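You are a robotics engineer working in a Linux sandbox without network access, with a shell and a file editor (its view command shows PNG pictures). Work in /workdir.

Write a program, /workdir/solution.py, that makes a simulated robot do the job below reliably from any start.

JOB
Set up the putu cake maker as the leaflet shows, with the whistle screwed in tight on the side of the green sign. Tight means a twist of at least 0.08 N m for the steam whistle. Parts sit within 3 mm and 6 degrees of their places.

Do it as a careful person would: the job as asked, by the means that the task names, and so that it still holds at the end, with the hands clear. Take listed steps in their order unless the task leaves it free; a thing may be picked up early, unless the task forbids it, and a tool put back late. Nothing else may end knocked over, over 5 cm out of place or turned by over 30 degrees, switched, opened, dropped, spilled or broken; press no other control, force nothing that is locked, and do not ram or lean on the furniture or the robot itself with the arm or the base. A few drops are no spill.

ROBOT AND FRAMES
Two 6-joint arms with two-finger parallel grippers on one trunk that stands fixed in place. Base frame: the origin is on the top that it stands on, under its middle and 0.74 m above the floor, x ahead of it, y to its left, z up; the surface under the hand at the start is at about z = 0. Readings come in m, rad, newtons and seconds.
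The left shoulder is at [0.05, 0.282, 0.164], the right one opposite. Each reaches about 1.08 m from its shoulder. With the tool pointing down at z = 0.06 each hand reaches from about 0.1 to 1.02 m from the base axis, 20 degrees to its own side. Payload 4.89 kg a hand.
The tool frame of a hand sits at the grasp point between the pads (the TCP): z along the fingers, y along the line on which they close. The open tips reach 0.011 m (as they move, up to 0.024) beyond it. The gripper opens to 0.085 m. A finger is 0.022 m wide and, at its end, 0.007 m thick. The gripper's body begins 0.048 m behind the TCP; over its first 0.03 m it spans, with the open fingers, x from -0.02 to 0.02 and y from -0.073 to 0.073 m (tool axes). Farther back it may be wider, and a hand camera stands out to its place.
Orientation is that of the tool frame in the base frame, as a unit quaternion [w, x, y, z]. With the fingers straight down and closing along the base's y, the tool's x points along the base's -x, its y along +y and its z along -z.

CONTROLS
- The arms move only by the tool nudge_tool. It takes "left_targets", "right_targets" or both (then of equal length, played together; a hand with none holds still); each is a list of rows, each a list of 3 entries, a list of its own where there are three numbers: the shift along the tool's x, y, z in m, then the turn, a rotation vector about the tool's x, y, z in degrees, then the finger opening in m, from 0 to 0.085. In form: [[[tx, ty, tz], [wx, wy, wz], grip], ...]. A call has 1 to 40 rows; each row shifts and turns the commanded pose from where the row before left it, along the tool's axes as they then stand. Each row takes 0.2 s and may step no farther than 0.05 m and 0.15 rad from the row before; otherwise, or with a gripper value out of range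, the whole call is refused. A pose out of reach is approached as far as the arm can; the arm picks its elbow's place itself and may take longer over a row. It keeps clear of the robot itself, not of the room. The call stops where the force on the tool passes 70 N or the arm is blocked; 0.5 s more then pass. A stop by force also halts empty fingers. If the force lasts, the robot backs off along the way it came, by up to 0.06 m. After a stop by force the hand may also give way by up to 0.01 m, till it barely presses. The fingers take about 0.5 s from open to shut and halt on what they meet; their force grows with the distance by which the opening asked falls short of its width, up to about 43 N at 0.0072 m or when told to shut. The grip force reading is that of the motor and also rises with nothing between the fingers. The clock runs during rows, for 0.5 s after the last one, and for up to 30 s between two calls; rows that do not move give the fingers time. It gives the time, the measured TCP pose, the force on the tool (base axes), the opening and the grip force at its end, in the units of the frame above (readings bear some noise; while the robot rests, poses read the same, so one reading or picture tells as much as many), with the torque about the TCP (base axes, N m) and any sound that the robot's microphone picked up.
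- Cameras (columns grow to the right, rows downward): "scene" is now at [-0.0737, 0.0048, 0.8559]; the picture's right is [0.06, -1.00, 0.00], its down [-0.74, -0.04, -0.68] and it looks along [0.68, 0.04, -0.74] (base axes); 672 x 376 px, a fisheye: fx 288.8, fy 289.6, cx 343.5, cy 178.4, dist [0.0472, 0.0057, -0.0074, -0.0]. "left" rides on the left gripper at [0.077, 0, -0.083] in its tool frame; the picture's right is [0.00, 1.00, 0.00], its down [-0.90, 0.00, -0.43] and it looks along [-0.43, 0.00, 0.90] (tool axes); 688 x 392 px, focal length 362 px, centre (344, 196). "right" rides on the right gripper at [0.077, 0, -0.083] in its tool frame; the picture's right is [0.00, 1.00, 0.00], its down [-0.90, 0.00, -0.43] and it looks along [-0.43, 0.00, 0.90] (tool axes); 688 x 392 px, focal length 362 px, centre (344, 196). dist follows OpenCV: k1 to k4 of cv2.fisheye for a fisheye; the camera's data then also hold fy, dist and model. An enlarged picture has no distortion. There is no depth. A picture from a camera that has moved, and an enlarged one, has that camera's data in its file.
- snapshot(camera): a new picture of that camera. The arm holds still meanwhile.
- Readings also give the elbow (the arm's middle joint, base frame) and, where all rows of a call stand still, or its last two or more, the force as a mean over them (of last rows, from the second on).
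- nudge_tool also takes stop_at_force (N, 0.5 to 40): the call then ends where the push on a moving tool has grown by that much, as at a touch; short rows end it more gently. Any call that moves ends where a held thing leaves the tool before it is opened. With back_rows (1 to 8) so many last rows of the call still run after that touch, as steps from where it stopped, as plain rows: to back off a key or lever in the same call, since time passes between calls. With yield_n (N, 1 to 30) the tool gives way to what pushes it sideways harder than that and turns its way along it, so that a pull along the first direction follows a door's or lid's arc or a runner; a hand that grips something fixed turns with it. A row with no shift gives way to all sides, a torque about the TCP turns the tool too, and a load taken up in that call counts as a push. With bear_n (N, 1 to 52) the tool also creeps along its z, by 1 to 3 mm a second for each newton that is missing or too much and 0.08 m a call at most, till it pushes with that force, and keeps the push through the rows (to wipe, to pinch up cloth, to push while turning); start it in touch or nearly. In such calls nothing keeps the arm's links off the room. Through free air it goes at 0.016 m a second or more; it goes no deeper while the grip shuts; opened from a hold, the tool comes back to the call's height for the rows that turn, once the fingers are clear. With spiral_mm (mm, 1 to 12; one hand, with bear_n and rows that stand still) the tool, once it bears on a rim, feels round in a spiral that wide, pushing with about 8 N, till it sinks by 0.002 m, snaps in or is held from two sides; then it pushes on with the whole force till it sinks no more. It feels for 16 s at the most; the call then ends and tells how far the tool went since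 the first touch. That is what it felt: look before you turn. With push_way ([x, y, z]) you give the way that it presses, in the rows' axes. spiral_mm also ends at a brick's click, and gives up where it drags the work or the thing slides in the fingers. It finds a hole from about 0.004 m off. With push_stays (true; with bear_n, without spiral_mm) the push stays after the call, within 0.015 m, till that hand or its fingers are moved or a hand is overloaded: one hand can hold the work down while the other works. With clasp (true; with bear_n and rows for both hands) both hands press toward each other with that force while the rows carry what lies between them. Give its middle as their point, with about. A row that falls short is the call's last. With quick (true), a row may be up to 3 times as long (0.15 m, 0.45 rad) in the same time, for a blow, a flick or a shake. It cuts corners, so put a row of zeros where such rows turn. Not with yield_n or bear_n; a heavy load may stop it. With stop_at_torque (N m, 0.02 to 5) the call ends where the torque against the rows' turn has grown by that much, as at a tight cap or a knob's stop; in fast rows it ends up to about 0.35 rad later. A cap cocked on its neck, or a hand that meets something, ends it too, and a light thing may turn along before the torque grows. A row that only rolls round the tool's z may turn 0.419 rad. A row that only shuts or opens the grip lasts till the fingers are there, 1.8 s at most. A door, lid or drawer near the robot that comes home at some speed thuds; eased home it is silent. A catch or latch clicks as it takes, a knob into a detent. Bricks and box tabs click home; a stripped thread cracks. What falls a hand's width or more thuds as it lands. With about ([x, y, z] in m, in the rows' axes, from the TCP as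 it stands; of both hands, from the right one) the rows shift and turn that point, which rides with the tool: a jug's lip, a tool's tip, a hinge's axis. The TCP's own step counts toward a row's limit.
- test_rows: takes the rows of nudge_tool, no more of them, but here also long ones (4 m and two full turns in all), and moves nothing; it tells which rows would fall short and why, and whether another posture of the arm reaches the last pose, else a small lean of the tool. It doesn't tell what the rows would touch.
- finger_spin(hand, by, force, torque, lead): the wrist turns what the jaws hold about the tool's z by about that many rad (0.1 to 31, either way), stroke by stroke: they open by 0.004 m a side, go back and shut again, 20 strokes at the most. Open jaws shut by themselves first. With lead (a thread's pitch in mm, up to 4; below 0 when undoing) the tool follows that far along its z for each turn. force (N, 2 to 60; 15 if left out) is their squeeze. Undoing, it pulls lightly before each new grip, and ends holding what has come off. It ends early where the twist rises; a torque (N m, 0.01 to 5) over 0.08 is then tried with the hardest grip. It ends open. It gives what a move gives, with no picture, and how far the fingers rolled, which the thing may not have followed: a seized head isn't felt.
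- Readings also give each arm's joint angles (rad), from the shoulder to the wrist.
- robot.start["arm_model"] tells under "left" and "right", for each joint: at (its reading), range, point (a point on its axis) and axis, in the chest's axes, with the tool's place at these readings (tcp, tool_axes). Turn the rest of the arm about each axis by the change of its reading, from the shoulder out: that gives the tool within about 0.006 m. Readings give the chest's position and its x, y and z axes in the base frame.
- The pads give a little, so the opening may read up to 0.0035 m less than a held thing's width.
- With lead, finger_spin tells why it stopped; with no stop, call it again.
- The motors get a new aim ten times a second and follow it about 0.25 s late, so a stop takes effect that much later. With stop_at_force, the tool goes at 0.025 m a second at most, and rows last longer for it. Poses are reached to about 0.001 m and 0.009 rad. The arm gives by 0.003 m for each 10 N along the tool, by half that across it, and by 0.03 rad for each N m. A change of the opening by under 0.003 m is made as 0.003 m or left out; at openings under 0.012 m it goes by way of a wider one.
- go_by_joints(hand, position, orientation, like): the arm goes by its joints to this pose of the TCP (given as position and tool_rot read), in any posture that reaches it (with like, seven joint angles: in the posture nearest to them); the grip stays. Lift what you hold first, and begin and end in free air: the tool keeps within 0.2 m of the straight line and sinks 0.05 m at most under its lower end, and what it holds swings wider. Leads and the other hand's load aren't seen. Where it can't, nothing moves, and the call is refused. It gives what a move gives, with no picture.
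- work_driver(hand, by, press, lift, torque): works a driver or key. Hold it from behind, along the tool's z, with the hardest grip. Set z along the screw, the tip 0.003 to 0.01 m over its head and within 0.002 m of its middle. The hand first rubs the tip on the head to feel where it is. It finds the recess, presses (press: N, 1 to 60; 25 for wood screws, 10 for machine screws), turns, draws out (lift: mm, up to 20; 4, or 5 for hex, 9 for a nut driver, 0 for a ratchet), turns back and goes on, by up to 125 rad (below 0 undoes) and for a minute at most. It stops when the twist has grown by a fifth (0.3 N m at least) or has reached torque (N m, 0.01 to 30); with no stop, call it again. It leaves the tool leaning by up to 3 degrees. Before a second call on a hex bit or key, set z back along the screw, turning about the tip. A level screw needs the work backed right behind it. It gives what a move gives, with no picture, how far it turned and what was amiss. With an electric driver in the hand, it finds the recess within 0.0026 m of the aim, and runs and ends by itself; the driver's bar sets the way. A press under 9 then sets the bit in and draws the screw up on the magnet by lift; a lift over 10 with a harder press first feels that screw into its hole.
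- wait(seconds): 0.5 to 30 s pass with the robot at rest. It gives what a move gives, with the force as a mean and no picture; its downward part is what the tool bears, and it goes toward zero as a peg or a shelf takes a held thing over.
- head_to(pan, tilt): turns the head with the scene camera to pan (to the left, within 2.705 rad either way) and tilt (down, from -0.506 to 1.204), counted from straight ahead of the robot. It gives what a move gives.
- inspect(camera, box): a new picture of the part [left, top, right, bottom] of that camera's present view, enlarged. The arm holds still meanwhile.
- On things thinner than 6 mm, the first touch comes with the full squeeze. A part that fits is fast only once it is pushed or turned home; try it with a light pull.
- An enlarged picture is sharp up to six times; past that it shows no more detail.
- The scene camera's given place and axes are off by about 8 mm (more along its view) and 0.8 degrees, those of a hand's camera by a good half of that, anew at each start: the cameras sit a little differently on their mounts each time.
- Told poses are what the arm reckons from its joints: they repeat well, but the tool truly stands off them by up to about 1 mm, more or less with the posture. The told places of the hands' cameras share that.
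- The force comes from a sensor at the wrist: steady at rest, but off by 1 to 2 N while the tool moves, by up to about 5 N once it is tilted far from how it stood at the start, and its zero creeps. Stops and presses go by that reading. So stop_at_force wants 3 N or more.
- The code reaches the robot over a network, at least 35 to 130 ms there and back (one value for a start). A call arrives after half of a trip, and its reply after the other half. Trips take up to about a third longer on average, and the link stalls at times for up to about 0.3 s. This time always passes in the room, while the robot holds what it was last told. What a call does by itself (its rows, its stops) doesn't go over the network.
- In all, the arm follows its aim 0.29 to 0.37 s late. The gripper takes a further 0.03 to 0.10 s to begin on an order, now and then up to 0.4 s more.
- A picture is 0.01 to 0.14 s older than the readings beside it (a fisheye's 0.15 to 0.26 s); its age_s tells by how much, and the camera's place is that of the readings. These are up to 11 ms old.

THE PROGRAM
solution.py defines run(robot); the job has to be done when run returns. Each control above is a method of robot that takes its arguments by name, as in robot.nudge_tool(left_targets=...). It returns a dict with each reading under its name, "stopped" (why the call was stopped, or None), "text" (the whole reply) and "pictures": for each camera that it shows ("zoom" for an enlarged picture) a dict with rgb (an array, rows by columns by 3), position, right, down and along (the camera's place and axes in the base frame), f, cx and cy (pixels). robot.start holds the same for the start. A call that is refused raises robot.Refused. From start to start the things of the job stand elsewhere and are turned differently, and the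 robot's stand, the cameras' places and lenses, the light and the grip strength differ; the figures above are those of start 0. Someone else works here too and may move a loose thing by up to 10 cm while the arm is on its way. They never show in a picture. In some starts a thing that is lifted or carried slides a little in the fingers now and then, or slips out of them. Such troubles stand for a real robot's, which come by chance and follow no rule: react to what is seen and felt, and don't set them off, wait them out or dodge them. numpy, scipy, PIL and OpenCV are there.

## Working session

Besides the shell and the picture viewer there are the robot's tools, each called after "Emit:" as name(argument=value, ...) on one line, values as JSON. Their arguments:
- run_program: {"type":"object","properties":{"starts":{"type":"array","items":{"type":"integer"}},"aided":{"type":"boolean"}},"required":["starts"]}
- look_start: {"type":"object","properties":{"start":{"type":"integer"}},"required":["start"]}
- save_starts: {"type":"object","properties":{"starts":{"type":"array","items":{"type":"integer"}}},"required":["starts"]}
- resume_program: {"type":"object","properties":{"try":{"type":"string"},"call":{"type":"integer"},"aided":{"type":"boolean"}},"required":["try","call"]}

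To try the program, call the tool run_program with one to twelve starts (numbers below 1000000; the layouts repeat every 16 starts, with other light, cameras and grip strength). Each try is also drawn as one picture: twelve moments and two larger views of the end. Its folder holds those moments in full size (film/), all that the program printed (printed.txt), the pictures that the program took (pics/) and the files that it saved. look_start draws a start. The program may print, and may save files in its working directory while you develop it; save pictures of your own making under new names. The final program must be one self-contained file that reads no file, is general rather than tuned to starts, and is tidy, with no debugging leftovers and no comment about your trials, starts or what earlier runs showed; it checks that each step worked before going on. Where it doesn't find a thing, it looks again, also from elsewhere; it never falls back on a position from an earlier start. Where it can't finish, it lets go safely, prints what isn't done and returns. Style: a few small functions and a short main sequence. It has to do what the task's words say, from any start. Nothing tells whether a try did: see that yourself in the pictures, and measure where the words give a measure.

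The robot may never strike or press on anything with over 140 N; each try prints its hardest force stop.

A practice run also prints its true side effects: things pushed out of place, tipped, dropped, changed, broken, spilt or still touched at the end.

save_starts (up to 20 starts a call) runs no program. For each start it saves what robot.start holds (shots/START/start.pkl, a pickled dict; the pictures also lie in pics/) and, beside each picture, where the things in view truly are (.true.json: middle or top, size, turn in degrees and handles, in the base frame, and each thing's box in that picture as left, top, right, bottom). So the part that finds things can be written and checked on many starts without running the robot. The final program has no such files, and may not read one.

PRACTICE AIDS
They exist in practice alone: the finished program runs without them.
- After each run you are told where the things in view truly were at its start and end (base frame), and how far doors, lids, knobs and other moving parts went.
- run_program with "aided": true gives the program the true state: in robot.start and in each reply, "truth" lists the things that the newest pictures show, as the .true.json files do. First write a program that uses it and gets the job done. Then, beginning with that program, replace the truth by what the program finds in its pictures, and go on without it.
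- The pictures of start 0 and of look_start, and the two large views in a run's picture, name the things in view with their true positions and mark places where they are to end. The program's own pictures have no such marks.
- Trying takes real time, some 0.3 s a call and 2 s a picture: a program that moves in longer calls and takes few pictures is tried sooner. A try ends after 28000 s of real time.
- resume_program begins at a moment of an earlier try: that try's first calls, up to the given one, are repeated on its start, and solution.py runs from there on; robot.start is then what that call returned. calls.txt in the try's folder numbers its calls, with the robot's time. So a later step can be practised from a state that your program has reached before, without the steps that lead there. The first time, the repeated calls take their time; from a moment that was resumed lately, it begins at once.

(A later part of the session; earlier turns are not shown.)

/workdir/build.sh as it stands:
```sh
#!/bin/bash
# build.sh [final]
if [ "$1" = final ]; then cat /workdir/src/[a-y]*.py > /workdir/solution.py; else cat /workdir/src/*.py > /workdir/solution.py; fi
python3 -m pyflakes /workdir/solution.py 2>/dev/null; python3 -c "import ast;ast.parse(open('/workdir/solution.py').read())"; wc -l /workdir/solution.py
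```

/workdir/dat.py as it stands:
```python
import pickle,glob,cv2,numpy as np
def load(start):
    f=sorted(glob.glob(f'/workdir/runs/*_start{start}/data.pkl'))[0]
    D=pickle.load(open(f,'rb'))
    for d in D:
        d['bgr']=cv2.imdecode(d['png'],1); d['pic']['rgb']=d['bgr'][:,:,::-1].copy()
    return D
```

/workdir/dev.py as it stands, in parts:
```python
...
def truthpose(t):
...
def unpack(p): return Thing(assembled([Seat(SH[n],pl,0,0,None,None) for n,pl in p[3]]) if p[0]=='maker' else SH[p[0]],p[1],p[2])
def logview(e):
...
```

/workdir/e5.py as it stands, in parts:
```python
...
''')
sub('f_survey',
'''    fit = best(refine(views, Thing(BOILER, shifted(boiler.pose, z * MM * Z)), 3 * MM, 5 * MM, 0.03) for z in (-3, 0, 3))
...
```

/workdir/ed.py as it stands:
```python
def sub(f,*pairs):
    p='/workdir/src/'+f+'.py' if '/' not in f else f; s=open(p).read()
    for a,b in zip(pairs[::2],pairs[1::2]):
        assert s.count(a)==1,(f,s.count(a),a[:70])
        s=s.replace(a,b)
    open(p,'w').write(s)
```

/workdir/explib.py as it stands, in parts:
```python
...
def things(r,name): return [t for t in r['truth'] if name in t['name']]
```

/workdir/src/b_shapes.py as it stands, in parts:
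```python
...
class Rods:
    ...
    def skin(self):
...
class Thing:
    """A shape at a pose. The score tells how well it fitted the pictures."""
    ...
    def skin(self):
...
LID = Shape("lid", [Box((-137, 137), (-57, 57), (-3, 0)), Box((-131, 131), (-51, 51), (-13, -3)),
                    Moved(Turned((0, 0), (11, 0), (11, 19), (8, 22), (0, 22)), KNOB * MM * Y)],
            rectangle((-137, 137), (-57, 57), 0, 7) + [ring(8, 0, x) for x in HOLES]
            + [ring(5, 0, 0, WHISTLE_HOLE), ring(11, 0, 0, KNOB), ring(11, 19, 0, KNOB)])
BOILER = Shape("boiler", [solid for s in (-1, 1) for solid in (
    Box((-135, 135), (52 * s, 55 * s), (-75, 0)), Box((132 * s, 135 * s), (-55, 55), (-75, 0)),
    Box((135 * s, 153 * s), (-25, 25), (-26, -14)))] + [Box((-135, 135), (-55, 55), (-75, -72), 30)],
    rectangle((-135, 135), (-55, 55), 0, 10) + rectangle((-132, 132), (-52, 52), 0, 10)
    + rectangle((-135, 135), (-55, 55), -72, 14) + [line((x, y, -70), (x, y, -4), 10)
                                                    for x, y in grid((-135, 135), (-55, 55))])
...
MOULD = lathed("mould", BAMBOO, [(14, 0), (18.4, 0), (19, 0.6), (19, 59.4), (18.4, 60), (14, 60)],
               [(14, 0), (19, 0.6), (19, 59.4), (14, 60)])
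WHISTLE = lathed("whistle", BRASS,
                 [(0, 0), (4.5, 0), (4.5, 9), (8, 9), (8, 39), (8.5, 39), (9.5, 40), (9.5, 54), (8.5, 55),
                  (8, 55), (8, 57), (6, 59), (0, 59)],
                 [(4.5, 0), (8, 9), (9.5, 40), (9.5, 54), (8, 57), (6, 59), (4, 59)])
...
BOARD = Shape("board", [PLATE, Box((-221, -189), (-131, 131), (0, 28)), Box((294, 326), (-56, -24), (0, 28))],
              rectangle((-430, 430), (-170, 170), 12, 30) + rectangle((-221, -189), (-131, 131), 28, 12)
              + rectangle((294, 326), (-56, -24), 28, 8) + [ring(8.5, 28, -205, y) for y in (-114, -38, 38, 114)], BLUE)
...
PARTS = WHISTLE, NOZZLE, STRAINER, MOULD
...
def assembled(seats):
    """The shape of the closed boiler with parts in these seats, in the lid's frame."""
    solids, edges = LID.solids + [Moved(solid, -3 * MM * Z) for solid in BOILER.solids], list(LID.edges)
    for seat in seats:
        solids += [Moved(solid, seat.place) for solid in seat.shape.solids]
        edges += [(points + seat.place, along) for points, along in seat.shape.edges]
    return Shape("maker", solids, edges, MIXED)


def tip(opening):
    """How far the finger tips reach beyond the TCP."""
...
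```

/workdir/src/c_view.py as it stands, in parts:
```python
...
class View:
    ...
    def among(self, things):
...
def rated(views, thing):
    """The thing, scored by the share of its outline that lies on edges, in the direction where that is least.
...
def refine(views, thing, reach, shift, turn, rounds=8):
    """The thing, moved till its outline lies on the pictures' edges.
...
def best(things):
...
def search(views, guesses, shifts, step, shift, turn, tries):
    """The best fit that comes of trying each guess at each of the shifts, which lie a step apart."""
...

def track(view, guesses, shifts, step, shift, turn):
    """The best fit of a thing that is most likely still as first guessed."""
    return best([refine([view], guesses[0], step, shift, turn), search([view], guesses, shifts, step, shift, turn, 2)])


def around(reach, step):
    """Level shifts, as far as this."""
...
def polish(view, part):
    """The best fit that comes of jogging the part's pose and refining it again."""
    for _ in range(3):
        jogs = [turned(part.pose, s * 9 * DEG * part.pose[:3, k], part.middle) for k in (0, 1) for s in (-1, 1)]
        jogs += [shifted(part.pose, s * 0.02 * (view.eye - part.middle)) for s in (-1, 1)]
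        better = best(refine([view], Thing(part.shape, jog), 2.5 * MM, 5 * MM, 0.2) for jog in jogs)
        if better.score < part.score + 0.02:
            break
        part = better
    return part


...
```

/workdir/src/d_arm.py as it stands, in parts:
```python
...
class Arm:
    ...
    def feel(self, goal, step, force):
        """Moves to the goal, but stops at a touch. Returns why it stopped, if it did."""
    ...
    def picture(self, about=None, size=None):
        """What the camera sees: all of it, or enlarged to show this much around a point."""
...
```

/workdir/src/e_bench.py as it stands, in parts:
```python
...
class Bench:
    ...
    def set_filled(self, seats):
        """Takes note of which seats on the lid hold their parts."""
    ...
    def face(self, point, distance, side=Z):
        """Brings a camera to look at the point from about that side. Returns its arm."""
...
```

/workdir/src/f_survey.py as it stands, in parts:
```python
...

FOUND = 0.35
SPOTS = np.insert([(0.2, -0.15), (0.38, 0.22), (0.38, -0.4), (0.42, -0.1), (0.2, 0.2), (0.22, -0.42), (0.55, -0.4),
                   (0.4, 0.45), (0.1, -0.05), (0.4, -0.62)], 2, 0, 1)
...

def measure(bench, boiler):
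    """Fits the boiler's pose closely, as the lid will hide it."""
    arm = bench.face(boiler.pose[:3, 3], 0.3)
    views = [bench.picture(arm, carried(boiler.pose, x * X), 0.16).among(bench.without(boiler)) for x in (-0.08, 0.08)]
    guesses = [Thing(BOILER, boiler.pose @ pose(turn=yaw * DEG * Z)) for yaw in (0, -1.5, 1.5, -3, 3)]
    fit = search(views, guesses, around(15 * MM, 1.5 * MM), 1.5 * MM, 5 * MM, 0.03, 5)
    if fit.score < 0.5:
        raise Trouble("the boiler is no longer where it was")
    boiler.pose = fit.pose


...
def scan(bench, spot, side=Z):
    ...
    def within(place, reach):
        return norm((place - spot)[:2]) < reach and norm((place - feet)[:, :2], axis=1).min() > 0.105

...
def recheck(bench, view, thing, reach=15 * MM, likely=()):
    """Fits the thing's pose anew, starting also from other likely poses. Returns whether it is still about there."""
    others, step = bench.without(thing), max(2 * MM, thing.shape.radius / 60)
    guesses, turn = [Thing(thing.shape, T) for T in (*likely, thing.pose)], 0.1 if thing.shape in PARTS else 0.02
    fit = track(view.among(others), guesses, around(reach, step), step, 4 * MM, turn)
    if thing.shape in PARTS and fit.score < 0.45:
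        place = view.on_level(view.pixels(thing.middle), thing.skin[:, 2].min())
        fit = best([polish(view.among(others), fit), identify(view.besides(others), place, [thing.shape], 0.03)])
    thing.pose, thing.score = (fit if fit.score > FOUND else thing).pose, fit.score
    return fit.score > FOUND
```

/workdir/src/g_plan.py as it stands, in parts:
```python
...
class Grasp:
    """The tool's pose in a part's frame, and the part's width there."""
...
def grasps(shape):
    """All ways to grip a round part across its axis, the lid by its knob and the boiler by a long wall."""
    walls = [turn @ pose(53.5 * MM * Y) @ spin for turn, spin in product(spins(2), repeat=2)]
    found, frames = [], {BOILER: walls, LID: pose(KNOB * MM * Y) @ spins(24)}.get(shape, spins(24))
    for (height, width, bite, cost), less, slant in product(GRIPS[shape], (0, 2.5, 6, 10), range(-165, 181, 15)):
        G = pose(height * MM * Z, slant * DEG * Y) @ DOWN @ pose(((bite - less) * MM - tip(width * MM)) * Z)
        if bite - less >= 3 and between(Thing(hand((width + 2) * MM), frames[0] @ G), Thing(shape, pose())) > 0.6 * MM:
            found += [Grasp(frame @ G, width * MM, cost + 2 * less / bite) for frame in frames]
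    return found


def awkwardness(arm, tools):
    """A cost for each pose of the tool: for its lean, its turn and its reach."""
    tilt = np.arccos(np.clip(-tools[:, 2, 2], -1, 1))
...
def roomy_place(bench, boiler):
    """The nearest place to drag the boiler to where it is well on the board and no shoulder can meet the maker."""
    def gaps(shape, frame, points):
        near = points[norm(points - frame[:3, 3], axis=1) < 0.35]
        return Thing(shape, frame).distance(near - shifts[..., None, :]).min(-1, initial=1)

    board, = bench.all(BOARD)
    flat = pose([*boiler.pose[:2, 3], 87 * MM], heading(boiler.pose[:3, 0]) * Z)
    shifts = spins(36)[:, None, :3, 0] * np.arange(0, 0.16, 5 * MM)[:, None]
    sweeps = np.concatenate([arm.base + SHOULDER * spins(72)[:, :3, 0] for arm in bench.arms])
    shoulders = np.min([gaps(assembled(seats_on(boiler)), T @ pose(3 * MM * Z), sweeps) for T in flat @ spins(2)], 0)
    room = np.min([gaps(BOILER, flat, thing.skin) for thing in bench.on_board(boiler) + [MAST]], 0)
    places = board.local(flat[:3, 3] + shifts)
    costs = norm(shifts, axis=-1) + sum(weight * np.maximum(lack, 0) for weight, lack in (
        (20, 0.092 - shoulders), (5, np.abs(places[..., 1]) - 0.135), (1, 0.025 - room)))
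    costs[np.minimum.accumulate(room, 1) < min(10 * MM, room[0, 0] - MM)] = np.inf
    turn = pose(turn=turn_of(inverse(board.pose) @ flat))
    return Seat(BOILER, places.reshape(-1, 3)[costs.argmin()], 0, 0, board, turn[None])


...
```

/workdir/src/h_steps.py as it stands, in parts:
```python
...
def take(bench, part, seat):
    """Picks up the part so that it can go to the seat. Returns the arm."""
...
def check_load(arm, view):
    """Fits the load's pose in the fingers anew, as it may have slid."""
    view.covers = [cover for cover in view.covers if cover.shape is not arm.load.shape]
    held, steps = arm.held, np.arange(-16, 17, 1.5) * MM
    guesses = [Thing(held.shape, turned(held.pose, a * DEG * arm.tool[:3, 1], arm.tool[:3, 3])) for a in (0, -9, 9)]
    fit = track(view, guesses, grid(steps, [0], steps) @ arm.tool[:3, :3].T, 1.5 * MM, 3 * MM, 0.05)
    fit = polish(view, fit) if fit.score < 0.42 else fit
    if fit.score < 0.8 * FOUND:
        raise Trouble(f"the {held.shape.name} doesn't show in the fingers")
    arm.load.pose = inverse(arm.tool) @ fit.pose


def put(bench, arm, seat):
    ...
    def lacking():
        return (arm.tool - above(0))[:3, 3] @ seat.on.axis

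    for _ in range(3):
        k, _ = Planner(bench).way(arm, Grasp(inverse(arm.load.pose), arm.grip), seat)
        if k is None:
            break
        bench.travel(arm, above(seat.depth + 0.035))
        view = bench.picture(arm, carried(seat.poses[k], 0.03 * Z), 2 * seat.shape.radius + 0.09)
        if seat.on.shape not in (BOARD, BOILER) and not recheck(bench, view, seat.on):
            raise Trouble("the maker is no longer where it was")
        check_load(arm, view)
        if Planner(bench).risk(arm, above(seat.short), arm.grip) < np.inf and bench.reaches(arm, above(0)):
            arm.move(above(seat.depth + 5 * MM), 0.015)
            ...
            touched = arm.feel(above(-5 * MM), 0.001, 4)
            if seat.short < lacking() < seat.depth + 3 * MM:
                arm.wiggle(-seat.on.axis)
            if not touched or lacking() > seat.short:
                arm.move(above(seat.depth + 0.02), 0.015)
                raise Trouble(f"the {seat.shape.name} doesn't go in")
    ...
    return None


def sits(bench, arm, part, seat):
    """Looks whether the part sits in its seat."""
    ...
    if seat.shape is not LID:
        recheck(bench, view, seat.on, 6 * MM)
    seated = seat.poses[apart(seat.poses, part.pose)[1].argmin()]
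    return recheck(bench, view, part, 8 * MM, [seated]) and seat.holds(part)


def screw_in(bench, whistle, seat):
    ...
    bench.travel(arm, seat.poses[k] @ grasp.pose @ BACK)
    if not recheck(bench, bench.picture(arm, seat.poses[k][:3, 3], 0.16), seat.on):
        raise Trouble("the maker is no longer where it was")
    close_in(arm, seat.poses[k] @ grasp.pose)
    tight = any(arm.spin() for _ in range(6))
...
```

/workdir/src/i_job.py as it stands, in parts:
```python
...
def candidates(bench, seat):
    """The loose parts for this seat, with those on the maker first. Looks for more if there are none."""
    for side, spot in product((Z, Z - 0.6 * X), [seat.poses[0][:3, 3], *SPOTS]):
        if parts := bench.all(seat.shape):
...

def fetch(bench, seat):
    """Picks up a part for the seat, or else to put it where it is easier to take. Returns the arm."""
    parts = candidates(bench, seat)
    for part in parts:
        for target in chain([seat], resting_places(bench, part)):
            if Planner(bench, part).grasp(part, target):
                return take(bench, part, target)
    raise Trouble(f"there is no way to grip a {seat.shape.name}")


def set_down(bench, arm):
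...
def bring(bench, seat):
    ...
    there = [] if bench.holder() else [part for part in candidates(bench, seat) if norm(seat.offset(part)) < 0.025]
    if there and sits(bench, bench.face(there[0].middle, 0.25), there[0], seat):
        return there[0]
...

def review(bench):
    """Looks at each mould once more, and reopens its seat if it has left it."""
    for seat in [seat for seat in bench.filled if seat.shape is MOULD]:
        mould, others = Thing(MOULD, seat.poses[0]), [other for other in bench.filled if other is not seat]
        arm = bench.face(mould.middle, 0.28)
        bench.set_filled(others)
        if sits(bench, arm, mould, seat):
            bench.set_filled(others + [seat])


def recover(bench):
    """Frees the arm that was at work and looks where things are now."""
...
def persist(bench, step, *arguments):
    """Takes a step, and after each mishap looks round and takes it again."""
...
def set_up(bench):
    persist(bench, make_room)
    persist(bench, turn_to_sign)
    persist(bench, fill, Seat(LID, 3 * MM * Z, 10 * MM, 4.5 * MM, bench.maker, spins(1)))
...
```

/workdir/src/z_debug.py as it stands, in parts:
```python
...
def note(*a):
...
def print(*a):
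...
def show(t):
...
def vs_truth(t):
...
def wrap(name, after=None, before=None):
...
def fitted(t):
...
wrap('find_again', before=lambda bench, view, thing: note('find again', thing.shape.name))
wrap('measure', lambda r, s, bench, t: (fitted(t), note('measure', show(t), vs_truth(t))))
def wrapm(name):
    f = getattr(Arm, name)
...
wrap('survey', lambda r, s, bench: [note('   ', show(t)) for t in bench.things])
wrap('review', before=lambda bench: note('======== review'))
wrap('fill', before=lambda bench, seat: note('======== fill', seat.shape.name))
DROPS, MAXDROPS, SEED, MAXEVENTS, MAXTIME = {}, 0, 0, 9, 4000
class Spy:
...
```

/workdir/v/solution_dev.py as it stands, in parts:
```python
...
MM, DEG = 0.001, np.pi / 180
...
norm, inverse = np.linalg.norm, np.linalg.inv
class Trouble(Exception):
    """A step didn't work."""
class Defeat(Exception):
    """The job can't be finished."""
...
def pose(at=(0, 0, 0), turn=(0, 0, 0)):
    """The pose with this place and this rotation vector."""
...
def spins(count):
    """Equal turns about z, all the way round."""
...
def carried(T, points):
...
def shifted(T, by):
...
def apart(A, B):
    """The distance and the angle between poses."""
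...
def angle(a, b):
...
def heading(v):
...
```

View /workdir/v/a.png

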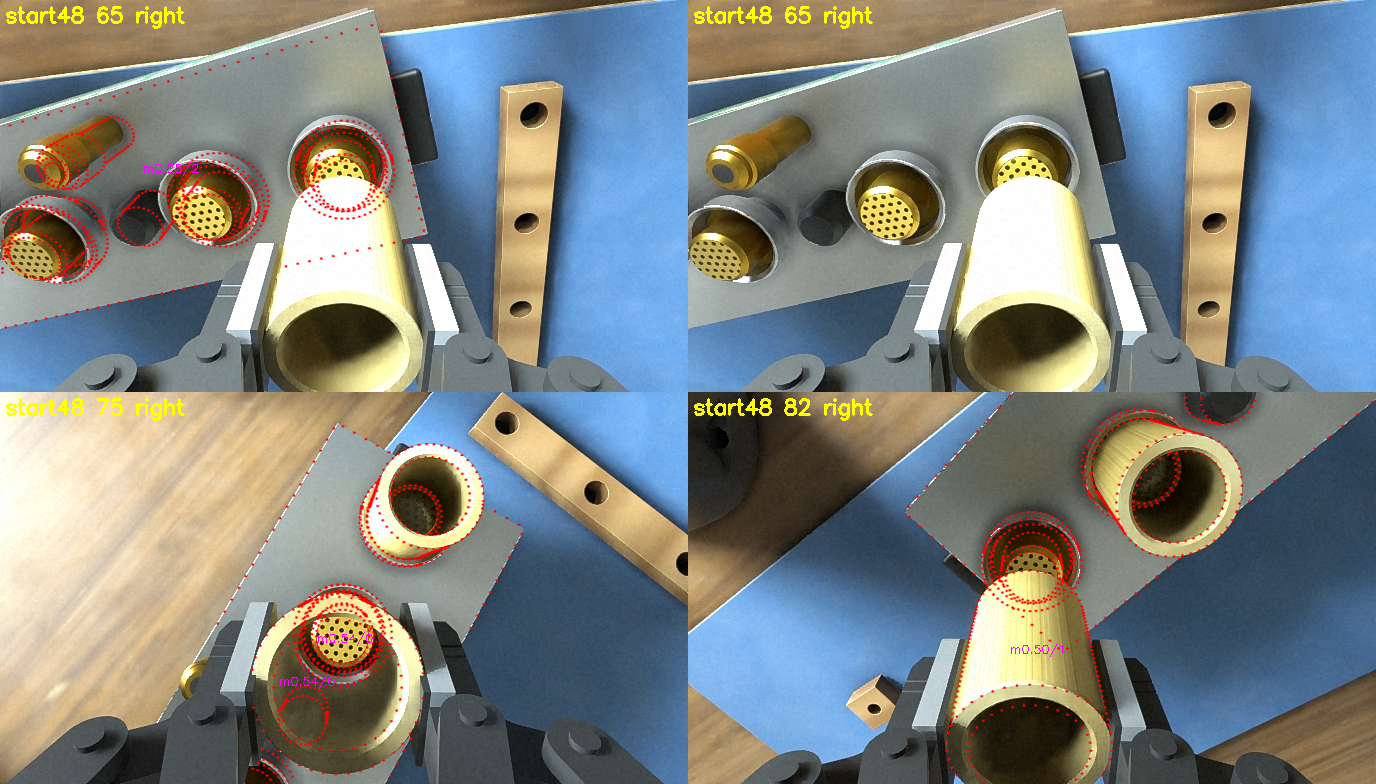

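```bash
cd /workdir && grep -E " p(59|60|62|63|65|66|67) (recheck|load|find|large)" runs/030_start48/log.txt | cut -c1-200; python3 - <<'E'
import glob,re,numpy as np
R=[]
for f in sorted(glob.glob('/workdir/runs/028_*/log.txt')+glob.glob('/workdir/runs/030_*/log.txt')):
    for l in open(f):
        m=re.search(r'p(\d+) recheck (\w+) maker \[(.*?)\] tilt (\d+) .*score ([\d.]+) moved \[(.*?)\] ([\d.]+) deg err \[(.*?)\]',l)
        if m:
            e=np.array(m[8].split(),float); R.append([*e,int(m[4]),float(m[5])])
            if np.abs(e-[.3,0,-.9]).max()>2.5: print(f[14:25],m[1],m[2],e,'tilt',m[4],'score',m[5],'moved',m[6],m[7])
R=np.array(R); print(np.percentile(R,[1,10,50,90,99],axis=0).round(2))
E
```

```text
c245 t498 p59 recheck True maker [ 237.7 -142.    75.7] tilt 0 yaw -81.0 score 0.56 moved [0.4 0.5 0.2] 0.2 deg err [ 0.8  0.9 -0.8] (true tilt 0)
c245 t498 p59 load strainer [ 246.1 -186.4  160.9] tilt 0 yaw -5.8 score 0.59 slid [-0.3  0.4  0.3] 0.1 deg err [ 1.1  0.6 -1.1] (true tilt 1)
c252 t509 p60 recheck True maker [ 237.7 -142.1   75.4] tilt 0 yaw -81.0 score 0.55 moved [-0.  -0.  -0.3] 0.1 deg err [ 0.7  0.9 -1.1] (true tilt 0)
c252 t509 p60 recheck True strainer [ 244.9 -184.5  114.1] tilt 1 yaw -6.0 score 0.54 moved [-0.3  1.5 -5.5] 0.6 deg err [ 0.9  0.5 -0.9] (true tilt 0)
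c263 t535 p62 recheck True maker [ 240.  -143.    73.2] tilt 1 yaw -82.2 score 0.53 moved [ 2.2 -0.6 -2.2] 1.9 deg err [ 2.9  0.4 -3.3] (true tilt 0)
c263 t535 p62 load strainer [ 255.2 -250.1  157.5] tilt 7 yaw -66.4 score 0.42 slid [-2.4  0.3  3.1] 7.0 deg err [ 3.2 -3.1 -4.5] (true tilt 9)
c270 t546 p63 recheck True maker [ 240.8 -143.6   71.1] tilt 2 yaw -82.4 score 0.50 moved [ 0.7 -0.4 -2.1] 0.8 deg err [ 3.5  0.1 -5.4] (true tilt 0)
c270 t546 p63 recheck True strainer [ 254.8 -247.4  114.2] tilt 1 yaw -67.3 score 0.49 moved [ 0.5  0.4 -4.4] 0.9 deg err [ 0.8 -0.4 -0.8] (true tilt 0)
c283 t570 p65 recheck False maker [ 240.8 -143.6   71.1] tilt 2 yaw -82.4 score 0.25 moved [0. 0. 0.] 0.0 deg err [ 3.5  0.1 -5.4] (true tilt 0)
c290 t583 p66 find again maker
c293 t587 p67 large maker [ 237.1 -141.8   74.2] tilt 0 yaw -80.8 score 0.46 err [-0.   1.2 -2.3] (true tilt 0)
028_start14 92 True [ 1.8  0.3 -3.8] tilt 1 score 0.43 moved  2.1  0.6 -2.4 0.9
028_start7/ 31 False [ 6.3  3.9 -0.5] tilt 0 score 0.15 moved 0. 0. 0. 0.0
030_start45 82 True [ 0.3 -0.2 -3.5] tilt 1 score 0.42 moved -0.8 -1.3 -3.  0.9
030_start48 62 True [ 2.9  0.4 -3.3] tilt 1 score 0.53 moved  2.2 -0.6 -2.2 1.9
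030_start48 63 True [ 3.5  0.1 -5.4] tilt 2 score 0.50 moved  0.7 -0.4 -2.1 0.8
030_start48 65 False [ 3.5  0.1 -5.4] tilt 2 score 0.25 moved 0. 0. 0. 0.0
[[-0.8  -1.1  -2.72  0.    0.37]
 [-0.3  -0.5  -1.6   0.    0.45]
 [ 0.3   0.1  -0.7   0.    0.55]
 [ 1.    0.8   0.    1.    0.69]
 [ 2.    1.3   0.8   1.    0.77]]
```

```bash
cd /workdir && cat > t35.py <<'E'
from dev import *
import re,sys,os
if not os.path.exists('mk.pkl'):
    D=[]
    for f in sorted(glob.glob('runs/028_*')+glob.glob('runs/030_*')):
        L=pickle.load(open(f+'/log.pkl','rb'))
        for p,e in enumerate(L):
            if e['fits'] and e['fits'][0][0]=='maker' and e['about'] is not None and (u:=[t for t in e['truth'] or [] if t['name']=='boiler lid']):
                D.append((f[5:],p,e,u[0]))
    pickle.dump(D,open('mk.pkl','wb'))
D=pickle.load(open('mk.pkl','rb')); rng=np.random.default_rng(0); res={}; names=[]
def flat(t): return pose([*t.pose[:2,3],11.3*MM-t.shape.skin[:,2].min()],heading(t.pose[:3,0])*Z)
for run,p,e,u in D[int(sys.argv[1])::6]:
    m=unpack([t for t in e['things'] if t[0]=='maker'][0]); others=[unpack(t) for t in e['things'] if t[0]!='maker']
    view=logview(e).among(others); names.append(f'{run}:{p}')
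    for pert in (0,1):
        T=shifted(m.pose@pose(turn=pert*rng.normal(0,2.5)*DEG*Z),pert*rng.normal(0,[3,3,0])*MM); F=flat(Thing(m.shape,T))
        def A(): return track(view,[Thing(m.shape,T)],around(15*MM,2.7*MM),2.7*MM,4*MM,0.02)
        def B(): return track(view,[Thing(m.shape,F@pose(turn=a*DEG*Z)) for a in (0,-2,2,-4,4)],around(15*MM,2*MM),2*MM,np.array([4,4,1])*MM,np.array([.004,.004,.03]))
        def C(): return search([view],[Thing(m.shape,F@pose(turn=a*DEG*Z)) for a in (0,-2,2,-4,4)],around(15*MM,2*MM),2*MM,np.array([4,4,1])*MM,np.array([.004,.004,.03]),4)
        for k,g in zip('ABC',(A,B,C)):
            t0=time.process_time(); f=g()
            res.setdefault(k+str(pert),[]).append((f.score,*((carried(f.pose,LID.middle)-u['centre'])*1e3),(heading(f.pose[:3,0])/DEG-u['yaw']+90)%180-90,time.process_time()-t0))
for k,r in sorted(res.items()):
    r=np.array(r); e=norm(r[:,1:4]-r[:,1:4].mean(0),axis=1); print(k,'score',np.percentile(r[:,0],[0,5,50]).round(2),'mean',r[:,1:].mean(0).round(2),'std',r[:,1:5].std(0).round(2),'bad',(e>2.5).sum(),'of',len(r),[(names[i],r[i,:5].round(1).tolist()) for i in np.argsort(-e)[:1]])
E
export OMP_NUM_THREADS=1; timeout 560 python3 t35.py 0
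```

```text
A0 score [0.42 0.43 0.56] mean [ 0.4   0.14 -0.79 -0.03  0.56] std [0.51 0.52 0.75 0.29] bad 1 of 83 [('030_start45:82', [0.4, -0.4, -0.9, -4.1, 0.9])]
A1 score [0.14 0.21 0.53] mean [ 0.45  0.23 -0.82 -0.03  0.57] std [1.25 1.09 0.94 1.74] bad 9 of 83 [('030_start41:87', [0.3, -5.6, 3.5, 1.9, 3.3])]
B0 score [0.37 0.43 0.57] mean [ 0.41  0.15 -0.79 -0.03  0.65] std [0.48 0.51 0.56 0.28] bad 0 of 83 [('028_start4:80', [0.5, 1.9, -0.7, -1.8, -0.0])]
B1 score [0.19 0.4  0.56] mean [ 0.49  0.19 -0.84 -0.06  0.66] std [0.68 0.68 0.57 0.64] bad 2 of 83 [('030_start48:83', [0.4, 4.4, 1.0, -1.9, -3.9])]
C0 score [0.36 0.38 0.56] mean [ 0.44  0.14 -0.84 -0.05  0.88] std [0.51 0.53 0.54 0.36] bad 0 of 83 [('028_start4:80', [0.5, 2.2, -1.1, -2.0, -0.4])]
C1 score [0.19 0.4  0.56] mean [ 0.41  0.15 -0.83 -0.03  0.89] std [0.66 0.54 0.54 0.45] bad 1 of 83 [('030_start41:87', [0.3, -3.2, 1.3, -1.2, 1.8])]
```

```bash
cd /workdir && rm -rf old/src_ctx7a && cp -r src old/src_ctx7a && python3 - <<'E'
from ed import sub
sub('c_view',
'''def track(view, guesses, shifts, step, shift, turn):
    """The best fit of a thing that is most likely still as first guessed."""
    return best([refine([view], guesses[0], step, shift, turn), search([view], guesses, shifts, step, shift, turn, 2)])
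''','''def track(views, guesses, shifts, step, shift, turn):
    """The best fit of a thing that is most likely still as first guessed."""
    return best([refine(views, guesses[0], step, shift, turn), search(views, guesses, shifts, step, shift, turn, 3)])
''')
sub('f_survey',
'''def measure(bench, boiler):
    """Fits the boiler's pose closely, as the lid will hide it."""
    arm = bench.face(boiler.pose[:3, 3], 0.3)
    views = [bench.picture(arm, carried(boiler.pose, x * X), 0.16).among(bench.without(boiler)) for x in (-0.08, 0.08)]
    guesses = [Thing(BOILER, boiler.pose @ pose(turn=yaw * DEG * Z)) for yaw in (0, -1.5, 1.5, -3, 3)]
    fit = search(views, guesses, around(15 * MM, 1.5 * MM), 1.5 * MM, 5 * MM, 0.03, 5)
    if fit.score < 0.5:
        raise Trouble("the boiler is no longer where it was")
    boiler.pose = fit.pose
''','''def levelled(thing):
    """The thing's pose if it stood level on the board."""
    return pose([*thing.pose[:2, 3], 12 * MM - thing.shape.skin[:, 2].min()], heading(thing.pose[:3, 0]) * Z)


def sight(bench, views, least=FOUND):
    """Fits the maker's pose anew."""
    maker, step = bench.maker, 1.5 * MM
    poses = [levelled(maker) @ pose(turn=yaw * DEG * Z) for yaw in (0, -2, 2, -4, 4)] + [maker.pose]
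    fit = track([view.among(bench.without(maker)) for view in views], [Thing(maker.shape, T) for T in poses],
                around(15 * MM, step), step, np.array([4, 4, 1]) * MM, np.array([0.004, 0.004, 0.03]))
    if fit.score < least:
        raise Trouble(f"the {maker.shape.name} is no longer where it was")
    maker.pose = fit.pose


def measure(bench, boiler):
    """Fits the boiler's pose closely, as the lid will hide it."""
    arm = bench.face(boiler.pose[:3, 3], 0.3)
    sight(bench, [bench.picture(arm, carried(boiler.pose, x * X), 0.16) for x in (-0.08, 0.08)], 0.5)
''',
'fit = track(view.among(others), guesses','fit = track([view.among(others)], guesses',
'''        return norm((place - spot)[:2]) < reach and norm((place - feet)[:, :2], axis=1).min() > 0.105''',
'''        return place[0] > 0.02 and norm((place - spot)[:2]) < reach and norm((place - feet)[:, :2], axis=1).min() > 0.105''',
'FOUND = 0.35\n','FOUND, ASLANT = 0.35, Z - 0.6 * X\n')
sub('g_plan','''    flat = pose([*boiler.pose[:2, 3], 87 * MM], heading(boiler.pose[:3, 0]) * Z)
''','''    flat = levelled(boiler)
''')
sub('h_steps','fit = track(view, guesses, grid','fit = track([view], guesses, grid',
'''        if seat.on.shape not in (BOARD, BOILER) and not recheck(bench, view, seat.on):
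            raise Trouble("the maker is no longer where it was")
''','''        if seat.on.shape not in (BOARD, BOILER):
            sight(bench, [view])
''',
'''            if seat.short < lacking() < seat.depth + 3 * MM:
                arm.wiggle''','''            if seat.short < lacking() < seat.depth + 3 * MM:
                touched = arm.feel(shifted(arm.tool, -(lacking() + 5 * MM) * seat.on.axis), 0.001, 7)
            if seat.short < lacking() < seat.depth + 3 * MM:
                arm.wiggle''',
'''        recheck(bench, view, seat.on, 6 * MM)
''','''        sight(bench, [view], 0.8 * FOUND)
''',
'''    if not recheck(bench, bench.picture(arm, seat.poses[k][:3, 3], 0.16), seat.on):
        raise Trouble("the maker is no longer where it was")
''','''    sight(bench, [bench.picture(arm, seat.poses[k][:3, 3], 0.16)])
''')
sub('i_job','product((Z, Z - 0.6 * X),','product((Z, ASLANT),',
'bench.face(there[0].middle, 0.25)','bench.face(there[0].middle, 0.25, ASLANT)',
'''def review(bench):
    """Looks at each mould once more, and reopens its seat if it has left it."""
    for seat in [seat for seat in bench.filled if seat.shape is MOULD]:
        mould, others = Thing(MOULD, seat.poses[0]), [other for other in bench.filled if other is not seat]
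        arm = bench.face(mould.middle, 0.28)
        bench.set_filled(others)
        if sits(bench, arm, mould, seat):
            bench.set_filled(others + [seat])


''','''def reopen(bench, seat):
    """Counts the seat's part as loose again, so that it is looked at anew."""
    bench.set_filled([other for other in bench.filled if other is not seat])
    bench.things.append(Thing(seat.shape, seat.poses[0], 1))


''',
'''    persist(bench, make_room)
''','''    with suppress(Defeat):
        persist(bench, make_room)
''',
'''    for _ in range(3):
        for seat in seats:
            if seat not in bench.filled:
                persist(bench, fill, seat)
        persist(bench, review)
        if len(bench.filled) == len(seats):
            return
    raise Defeat("the parts don't stay in their places")
''','''    for seat in seats:
        persist(bench, fill, seat)
    for seat in seats[-4:]:
        reopen(bench, seat)
        persist(bench, fill, seat)

''')
sub('z_debug',"wrap('review', before=lambda bench: note('======== review'))","wrap('reopen', before=lambda bench, seat: note('======== review'))\nwrap('sight', lambda r, s, bench, views, *a: (fitted(t := rated([v.among(bench.without(bench.maker)) for v in views], bench.maker)), note('sight', show(t), 'moved', ((t.pose - s)[:3, 3] * 1e3).round(1), '%.1f deg' % (apart(t.pose, s)[1] / DEG), vs_truth(t))), lambda bench, *a: bench.maker.pose)",
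"wrap('measure', lambda r, s, bench, t: (fitted(t), note('measure', show(t), vs_truth(t))))\n","")
E
cat > t36.py <<'E'
from dev import *
import re
M=pickle.load(open('meas.pkl','rb'))
for f in sorted(glob.glob('runs/028_*')+glob.glob('runs/030_*')):
    L=pickle.load(open(f+'/log.pkl','rb'))
    for l in open(f+'/log.txt'):
        m=re.search(r' p(\d+) measure ',l)
        if m:
            p=int(m[1]); u=[t for t in L[p]['truth'] if t['name']=='putu boiler'][0]
            M.append((f[5:],L[p-1:p+1],[t for t in L[p]['things'] if t[0]=='boiler'][0],u))
rng=np.random.default_rng(1); r=[]; names=[]
class B:
    def without(s,t): return []
for run,es,p,u in M:
    views=[logview(e) for e in es]; true=truthpose(u)
    if u['tilt']>1: true=unpack(p)
    for _ in range(2):
        b=B(); b.maker=Thing(BOILER,shifted(true.pose@pose(turn=rng.normal(0,[.7,.9,1.2])*DEG),rng.normal(0,[3,3,3])*MM)); names.append(run)
        sight(b,views,0); f=rated(views,b.maker)
        r.append((f.score,*((f.middle-u['centre'])*1e3),(heading(f.pose[:3,0])/DEG-u['yaw']+90)%180-90,angle(f.axis,Z)/DEG-u['tilt'],u['tilt']))
r=np.array(r); e=norm(r[:,1:3]-r[:,1:3].mean(0),axis=1); print('score',np.percentile(r[:,0],[0,5,50]).round(2),'mean',r[:,1:].mean(0).round(2),'std',r[:,1:].std(0).round(2),'bad',(e>2).sum(),'of',len(r),[(names[i],r[i].round(1).tolist()) for i in np.argsort(-e)[:5]])
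E
export OMP_NUM_THREADS=1; ./build.sh; timeout 500 python3 t36.py; grep -n "recheck\|measure\|review\|track" kin.py
```

```text
1604 /workdir/solution.py
score [0.47 0.54 0.77] mean [ 0.48  0.11 -0.86 -0.13 -0.1   0.3 ] std [0.86 0.41 0.4  0.27 0.9  1.15] bad 4 of 94 [('022_start4', [0.5, 3.4, 0.6, -0.4, -1.3, -4.9, 5.0]), ('023_start4', [0.5, 2.9, 0.9, -0.3, 0.4, -5.0, 5.0]), ('023_start4', [0.5, 2.7, 0.8, -0.2, 0.4, -5.0, 5.0]), ('022_start4', [0.5, 2.7, 0.8, -2.6, -0.2, -0.9, 5.0]), ('023_start10', [0.8, 1.8, -1.0, -0.8, -0.3, 0.0, 0.0])]
47:    G['recheck']=lambda *a,**k: True; G['check_load']=lambda *a: None; G['scan']=G['turn_to_sign']=G['measure']=G['look_again']=lambda *a: None; b.picture=lambda *a: None
```

```bash
cd /workdir && python3 - <<'E'
from ed import sub
sub('i_job','''                return take(bench, part, target)
    raise Trouble''','''                return take(bench, part, target)
    if seat.shape in PARTS and not recheck(bench, bench.picture(bench.face(part.middle, 0.25), part.middle, 0.14), part):
        bench.things.remove(part)
    raise Trouble''','''    parts = candidates(bench, seat)
    for part in parts:
''','''    for part in candidates(bench, seat):
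''')
sub('g_plan','''            found += [Grasp(frame @ G, width * MM, cost + 2 * less / bite) for frame in frames]
    return found
''','''            found += [Grasp(frame @ G, width * MM, cost + 2 * less / bite) for frame in frames]
    if length := {WHISTLE: 59 * MM, MOULD: 60 * MM}.get(shape):
        ends = pose(shape.middle, np.pi / 2 * X) @ pose((5 * MM - tip(length)) * Z)
        found += [Grasp(frame @ ends @ spin, length, 3) for frame in frames for spin in spins(2)]
    return found
''','"""All ways to grip a round part across its axis, the lid by its knob and the boiler by a long wall."""',
'"""All ways to grip a round part across its axis or end to end, the lid by its knob and the boiler by a wall."""')
sub('z_debug','DROPS, MAXDROPS, SEED, MAXEVENTS, MAXTIME = {}, 0, 0, 9, 4000',"DROPS, MAXDROPS, SEED, MAXEVENTS, MAXTIME = dict(lid=.3, whistle=.5, nozzle=.2, strainer=.25, mould=.3), 3, 0, 10, 3000")
E
cat t30.py; sed -n 1,60p kin.py
```

```text
from kin import *
e=pickle.load(open('runs/028_start13/log.pkl','rb'))[-1]
r=Kin(13); b=Bench(r); b.things=[unpack(p) for p in e['things']]; b.maker=[t for t in b.things if t.shape.name=='maker'][0]
w,=b.all(WHISTLE); print(w.middle.round(3),w.axis.round(2),w.score,sorted((round(between(w,t,.1)*1e3),t.shape.name) for t in b.without(w)+[MAST])[:3])
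seat=seats_on(b.maker)[0]
for tgt in chain([seat],resting_places(b,w)):
    t0=time.time(); g=Planner(b,w).grasp(w,tgt); print(tgt.place.round(3),g and (g[0].side,angle((w.pose@g[1].pose)[:3,2],-Z)/DEG),'%.1f s'%(time.time()-t0))
w.pose=shifted(w.pose,(0.0095-w.middle[2])*Z)
for tgt in chain([seat],resting_places(b,w)):
    t0=time.time(); g=Planner(b,w).grasp(w,tgt); print(tgt.place.round(3),g and (g[0].side,angle((w.pose@g[1].pose)[:3,2],-Z)/DEG),'%.1f s'%(time.time()-t0))
P=Planner(b,w); out=[]
for g in grasps(WHISTLE):
    T=w.pose@g.pose
    if angle(T[:3,2],-Z)<64*DEG:
        for a in b.arms:
            links,roll=a.posture(T)
            if links is None: continue
            c=[((t.distance(links.centres)-links.radii).min()*20-.12,'link-'+t.shape.name) for t in P.obstacles[a]+[MAST]]+[(between(a.burden(T,.033)[0],o),'hand-'+o.shape.name) for o in P.obstacles[a]+[MAST,TABLE]]
            out.append((round(min(c)[0]*1e3,1),min(c)[1],a.side,round(angle(T[:3,2],-Z)/DEG),round(roll,1)))
print(sorted(out)[::-1][:8])
print([ (t.shape.name,t.middle.round(3),round(t.score,2)) for t in b.all(STRAINER,MOULD)])
# kinematics-only dry run of the planner on true layouts:  kin.py layout...
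import sys
from t2 import *
import dev
G=dev.__dict__
class Kin:
    Refused=RuntimeError
    def __init__(s,start):
        s.start=pickle.load(open(f'/workdir/shots/{start}/start.pkl','rb')); s.r=dict(s.start); s.t=0; s.bench=None; s.calls=0
    def test_rows(s,**k): return {'text':'every row is in reach'}
    def finger_spin(s,**k): return dict(s.r,stopped='torque asked for')
    def nudge_tool(s,**k):
        s.calls+=1
        for side in ('left','right'):
            rows=k.get(side+'_targets')
            if not rows: continue
            w,*xyz=s.r[side+'_tool_rot']; T=pose(s.r[side+'_position'],Rotation.from_quat([*xyz,w]).as_rotvec())
            for a,b,g in rows:
                assert norm(a)<=0.05 and norm(b)*DEG<=0.15,(a,b)
                T=T@pose(a,np.array(b)*DEG); s.t+=0.2
            x,y,z,w=Rotation.from_matrix(T[:3,:3]).as_quat()
            s.r[side+'_position']=T[:3,3]; s.r[side+'_tool_rot']=[w,x,y,z]; s.r[side+'_grip_width']=g if g>0 else s.gw
            s.t+=0.5
        return dict(s.r,stopped='touch' if k.get('stop_at_force')==4 else None)
def world(s):
    rng=np.random.default_rng(s); out=[]
    for t in truth(s):
        th=truthpose(t)
        if th is None: continue
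        if t['tilt']>2:
            if th.shape in PARTS: th.pose=turned(th.pose,level(rng.uniform(0,7))*t['tilt']*DEG,th.middle)
            else:
                c=[turned(th.pose,sg*th.pose[:3,1]*t['tilt']*DEG,th.middle) for sg in (1,-1)]
                th.pose=min(c,key=lambda P:P[0,2]*(-1 if th.shape is LID else 1))
        out.append(th)
    if not any(t.shape is BOARD for t in out): out.append(Thing(BOARD,pose((0.35,-0.128,0),-np.pi/2*Z)))
    if not any(t.shape is LEAFLET for t in out): out.append(Thing(LEAFLET,pose((0.635,0.11,0),-np.pi/2*Z)))
    for sh,n in ((WHISTLE,1),(MOULD,4),(NOZZLE,4),(STRAINER,4)):
        for i in range(n-sum(t.shape is sh for t in out)): out.append(Thing(sh,pose((0.31,-0.44,0.019) if sh is WHISTLE else (0.3+.08*i,-0.52 if sh is MOULD else 0.33,0.012))))
    return out
def dry(s):
    r=Kin(s); b=Bench(r); WHY[0]=0
    for arm in b.arms:
        arm.move(shifted(arm.tool,(arm.home[2,3]-0.08-arm.tool[2,3])*Z))
    for arm in b.arms: b.park(arm)
    b.things=world(s); b.maker,=b.all(BOILER)
    G['recheck']=lambda *a,**k: True; G['check_load']=lambda *a: None; G['scan']=G['turn_to_sign']=G['measure']=G['look_again']=lambda *a: None; b.picture=lambda *a: None
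    def rf(bench,part,choose):
        arm,g=_rf(bench,part,choose); r.gw=g.width
        out.append('%s%s(%d/%d)'%(part.shape.name[0],arm.side[0].upper(),angle(part.axis,Z)/DEG,angle(arm.tool[:3,2],-Z)/DEG)); return arm,g
    def lg(arm,o): out.append('>%d'%(angle(arm.tool[:3,2],-Z)/DEG)); _lg(arm,o)
    def pt(bench,arm,seat):
        if not seat.depth: out.append('REST')
        return _pt(bench,arm,seat)
    G['reach_for']=rf; G['let_go']=lg; G['put']=pt; out=[]; t0=time.time(); G['print']=lambda *a: out.append('['+a[0][8:]+']') if out[-1][1:-1]!=a[0][8:] else None
    G['sits']=lambda *a: True
    try:
        set_up(b)
        for arm in b.arms: b.park(arm)
    except (Trouble,Defeat) as e: out.append('\n   FAILED: %s'%e)
```

```bash
cd /workdir && python3 - <<'E'
from ed import sub
sub('i_job','''    if seat.shape in PARTS and not recheck(bench, bench.picture(bench.face(part.middle, 0.25), part.middle, 0.14), part):
        bench.things.remove(part)
''','''        view = bench.picture(bench.face(part.middle, 0.25), part.middle, 2 * part.shape.radius + 0.07)
        if not recheck(bench, view, part) and part.shape in PARTS:
            bench.things.remove(part)
''')
E
sed -i "s/G\['measure'\]=G/G['measure']=G['sight']=G/" kin.py; export OMP_NUM_THREADS=1; ./build.sh; timeout 300 python3 t30.py 2>&1 | cut -c1-400; timeout 250 python3 kin.py 13
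```

```text
1609 /workdir/solution.py
[ 0.097 -0.131  0.002] [-0.93 -0.36  0.07] 0.4647703349574702 [(5, 'maker'), (39, 'board'), (85, 'mast')]
[ 0.    -0.04  -0.009] None 0.4 s
[0.02  0.06  0.012] None 0.4 s
[0.02  0.06  0.012] None 1.5 s
[ 0.    -0.04  -0.009] None 0.4 s
[0.02  0.06  0.012] None 0.4 s
[0.02  0.06  0.012] None 1.6 s
[(np.float64(-1.4), 'hand-table', 'right', 30, np.float64(1.0)), (np.float64(-1.4), 'hand-table', 'right', 30, np.float64(-2.1)), (np.float64(-4.2), 'hand-maker', 'right', 16, np.float64(0.8)), (np.float64(-4.3), 'hand-maker', 'right', 16, np.float64(-2.4)), (np.float64(-6.1), 'hand-table', 'right', 16, np.float64(0.8)), (np.float64(-6.3), 'hand-table', 'right', 39, np.float64(1.1)), (np.float64(-
[('mould', array([ 0.548, -0.405,  0.016]), np.float64(0.7)), ('mould', array([ 0.393, -0.347,  0.039]), np.float64(0.68)), ('mould', array([ 0.298, -0.425,  0.039]), np.float64(0.62)), ('mould', array([ 0.216, -0.303,  0.04 ]), np.float64(0.62)), ('strainer', array([0.376, 0.232, 0.021]), np.float64(0.57)), ('strainer', array([0.494, 0.186, 0.022]), np.float64(0.5)), ('strainer', array([0.211, 0.
13 lR(0/0)>0 wR(0/14)>14>0 nL(0/0)>0 nL(0/14)>14 nL(0/0)>0 nL(61/16)>44 sL(0/0)>0 sL(0/0)>0 sL(0/14) REST>14 sR(0/0)>0 sL(0/0)>0 mR(0/14)>14 mR(0/0)>0 mR(0/14)>14 mR(90/60)>29 cpu 37 sim 401
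```

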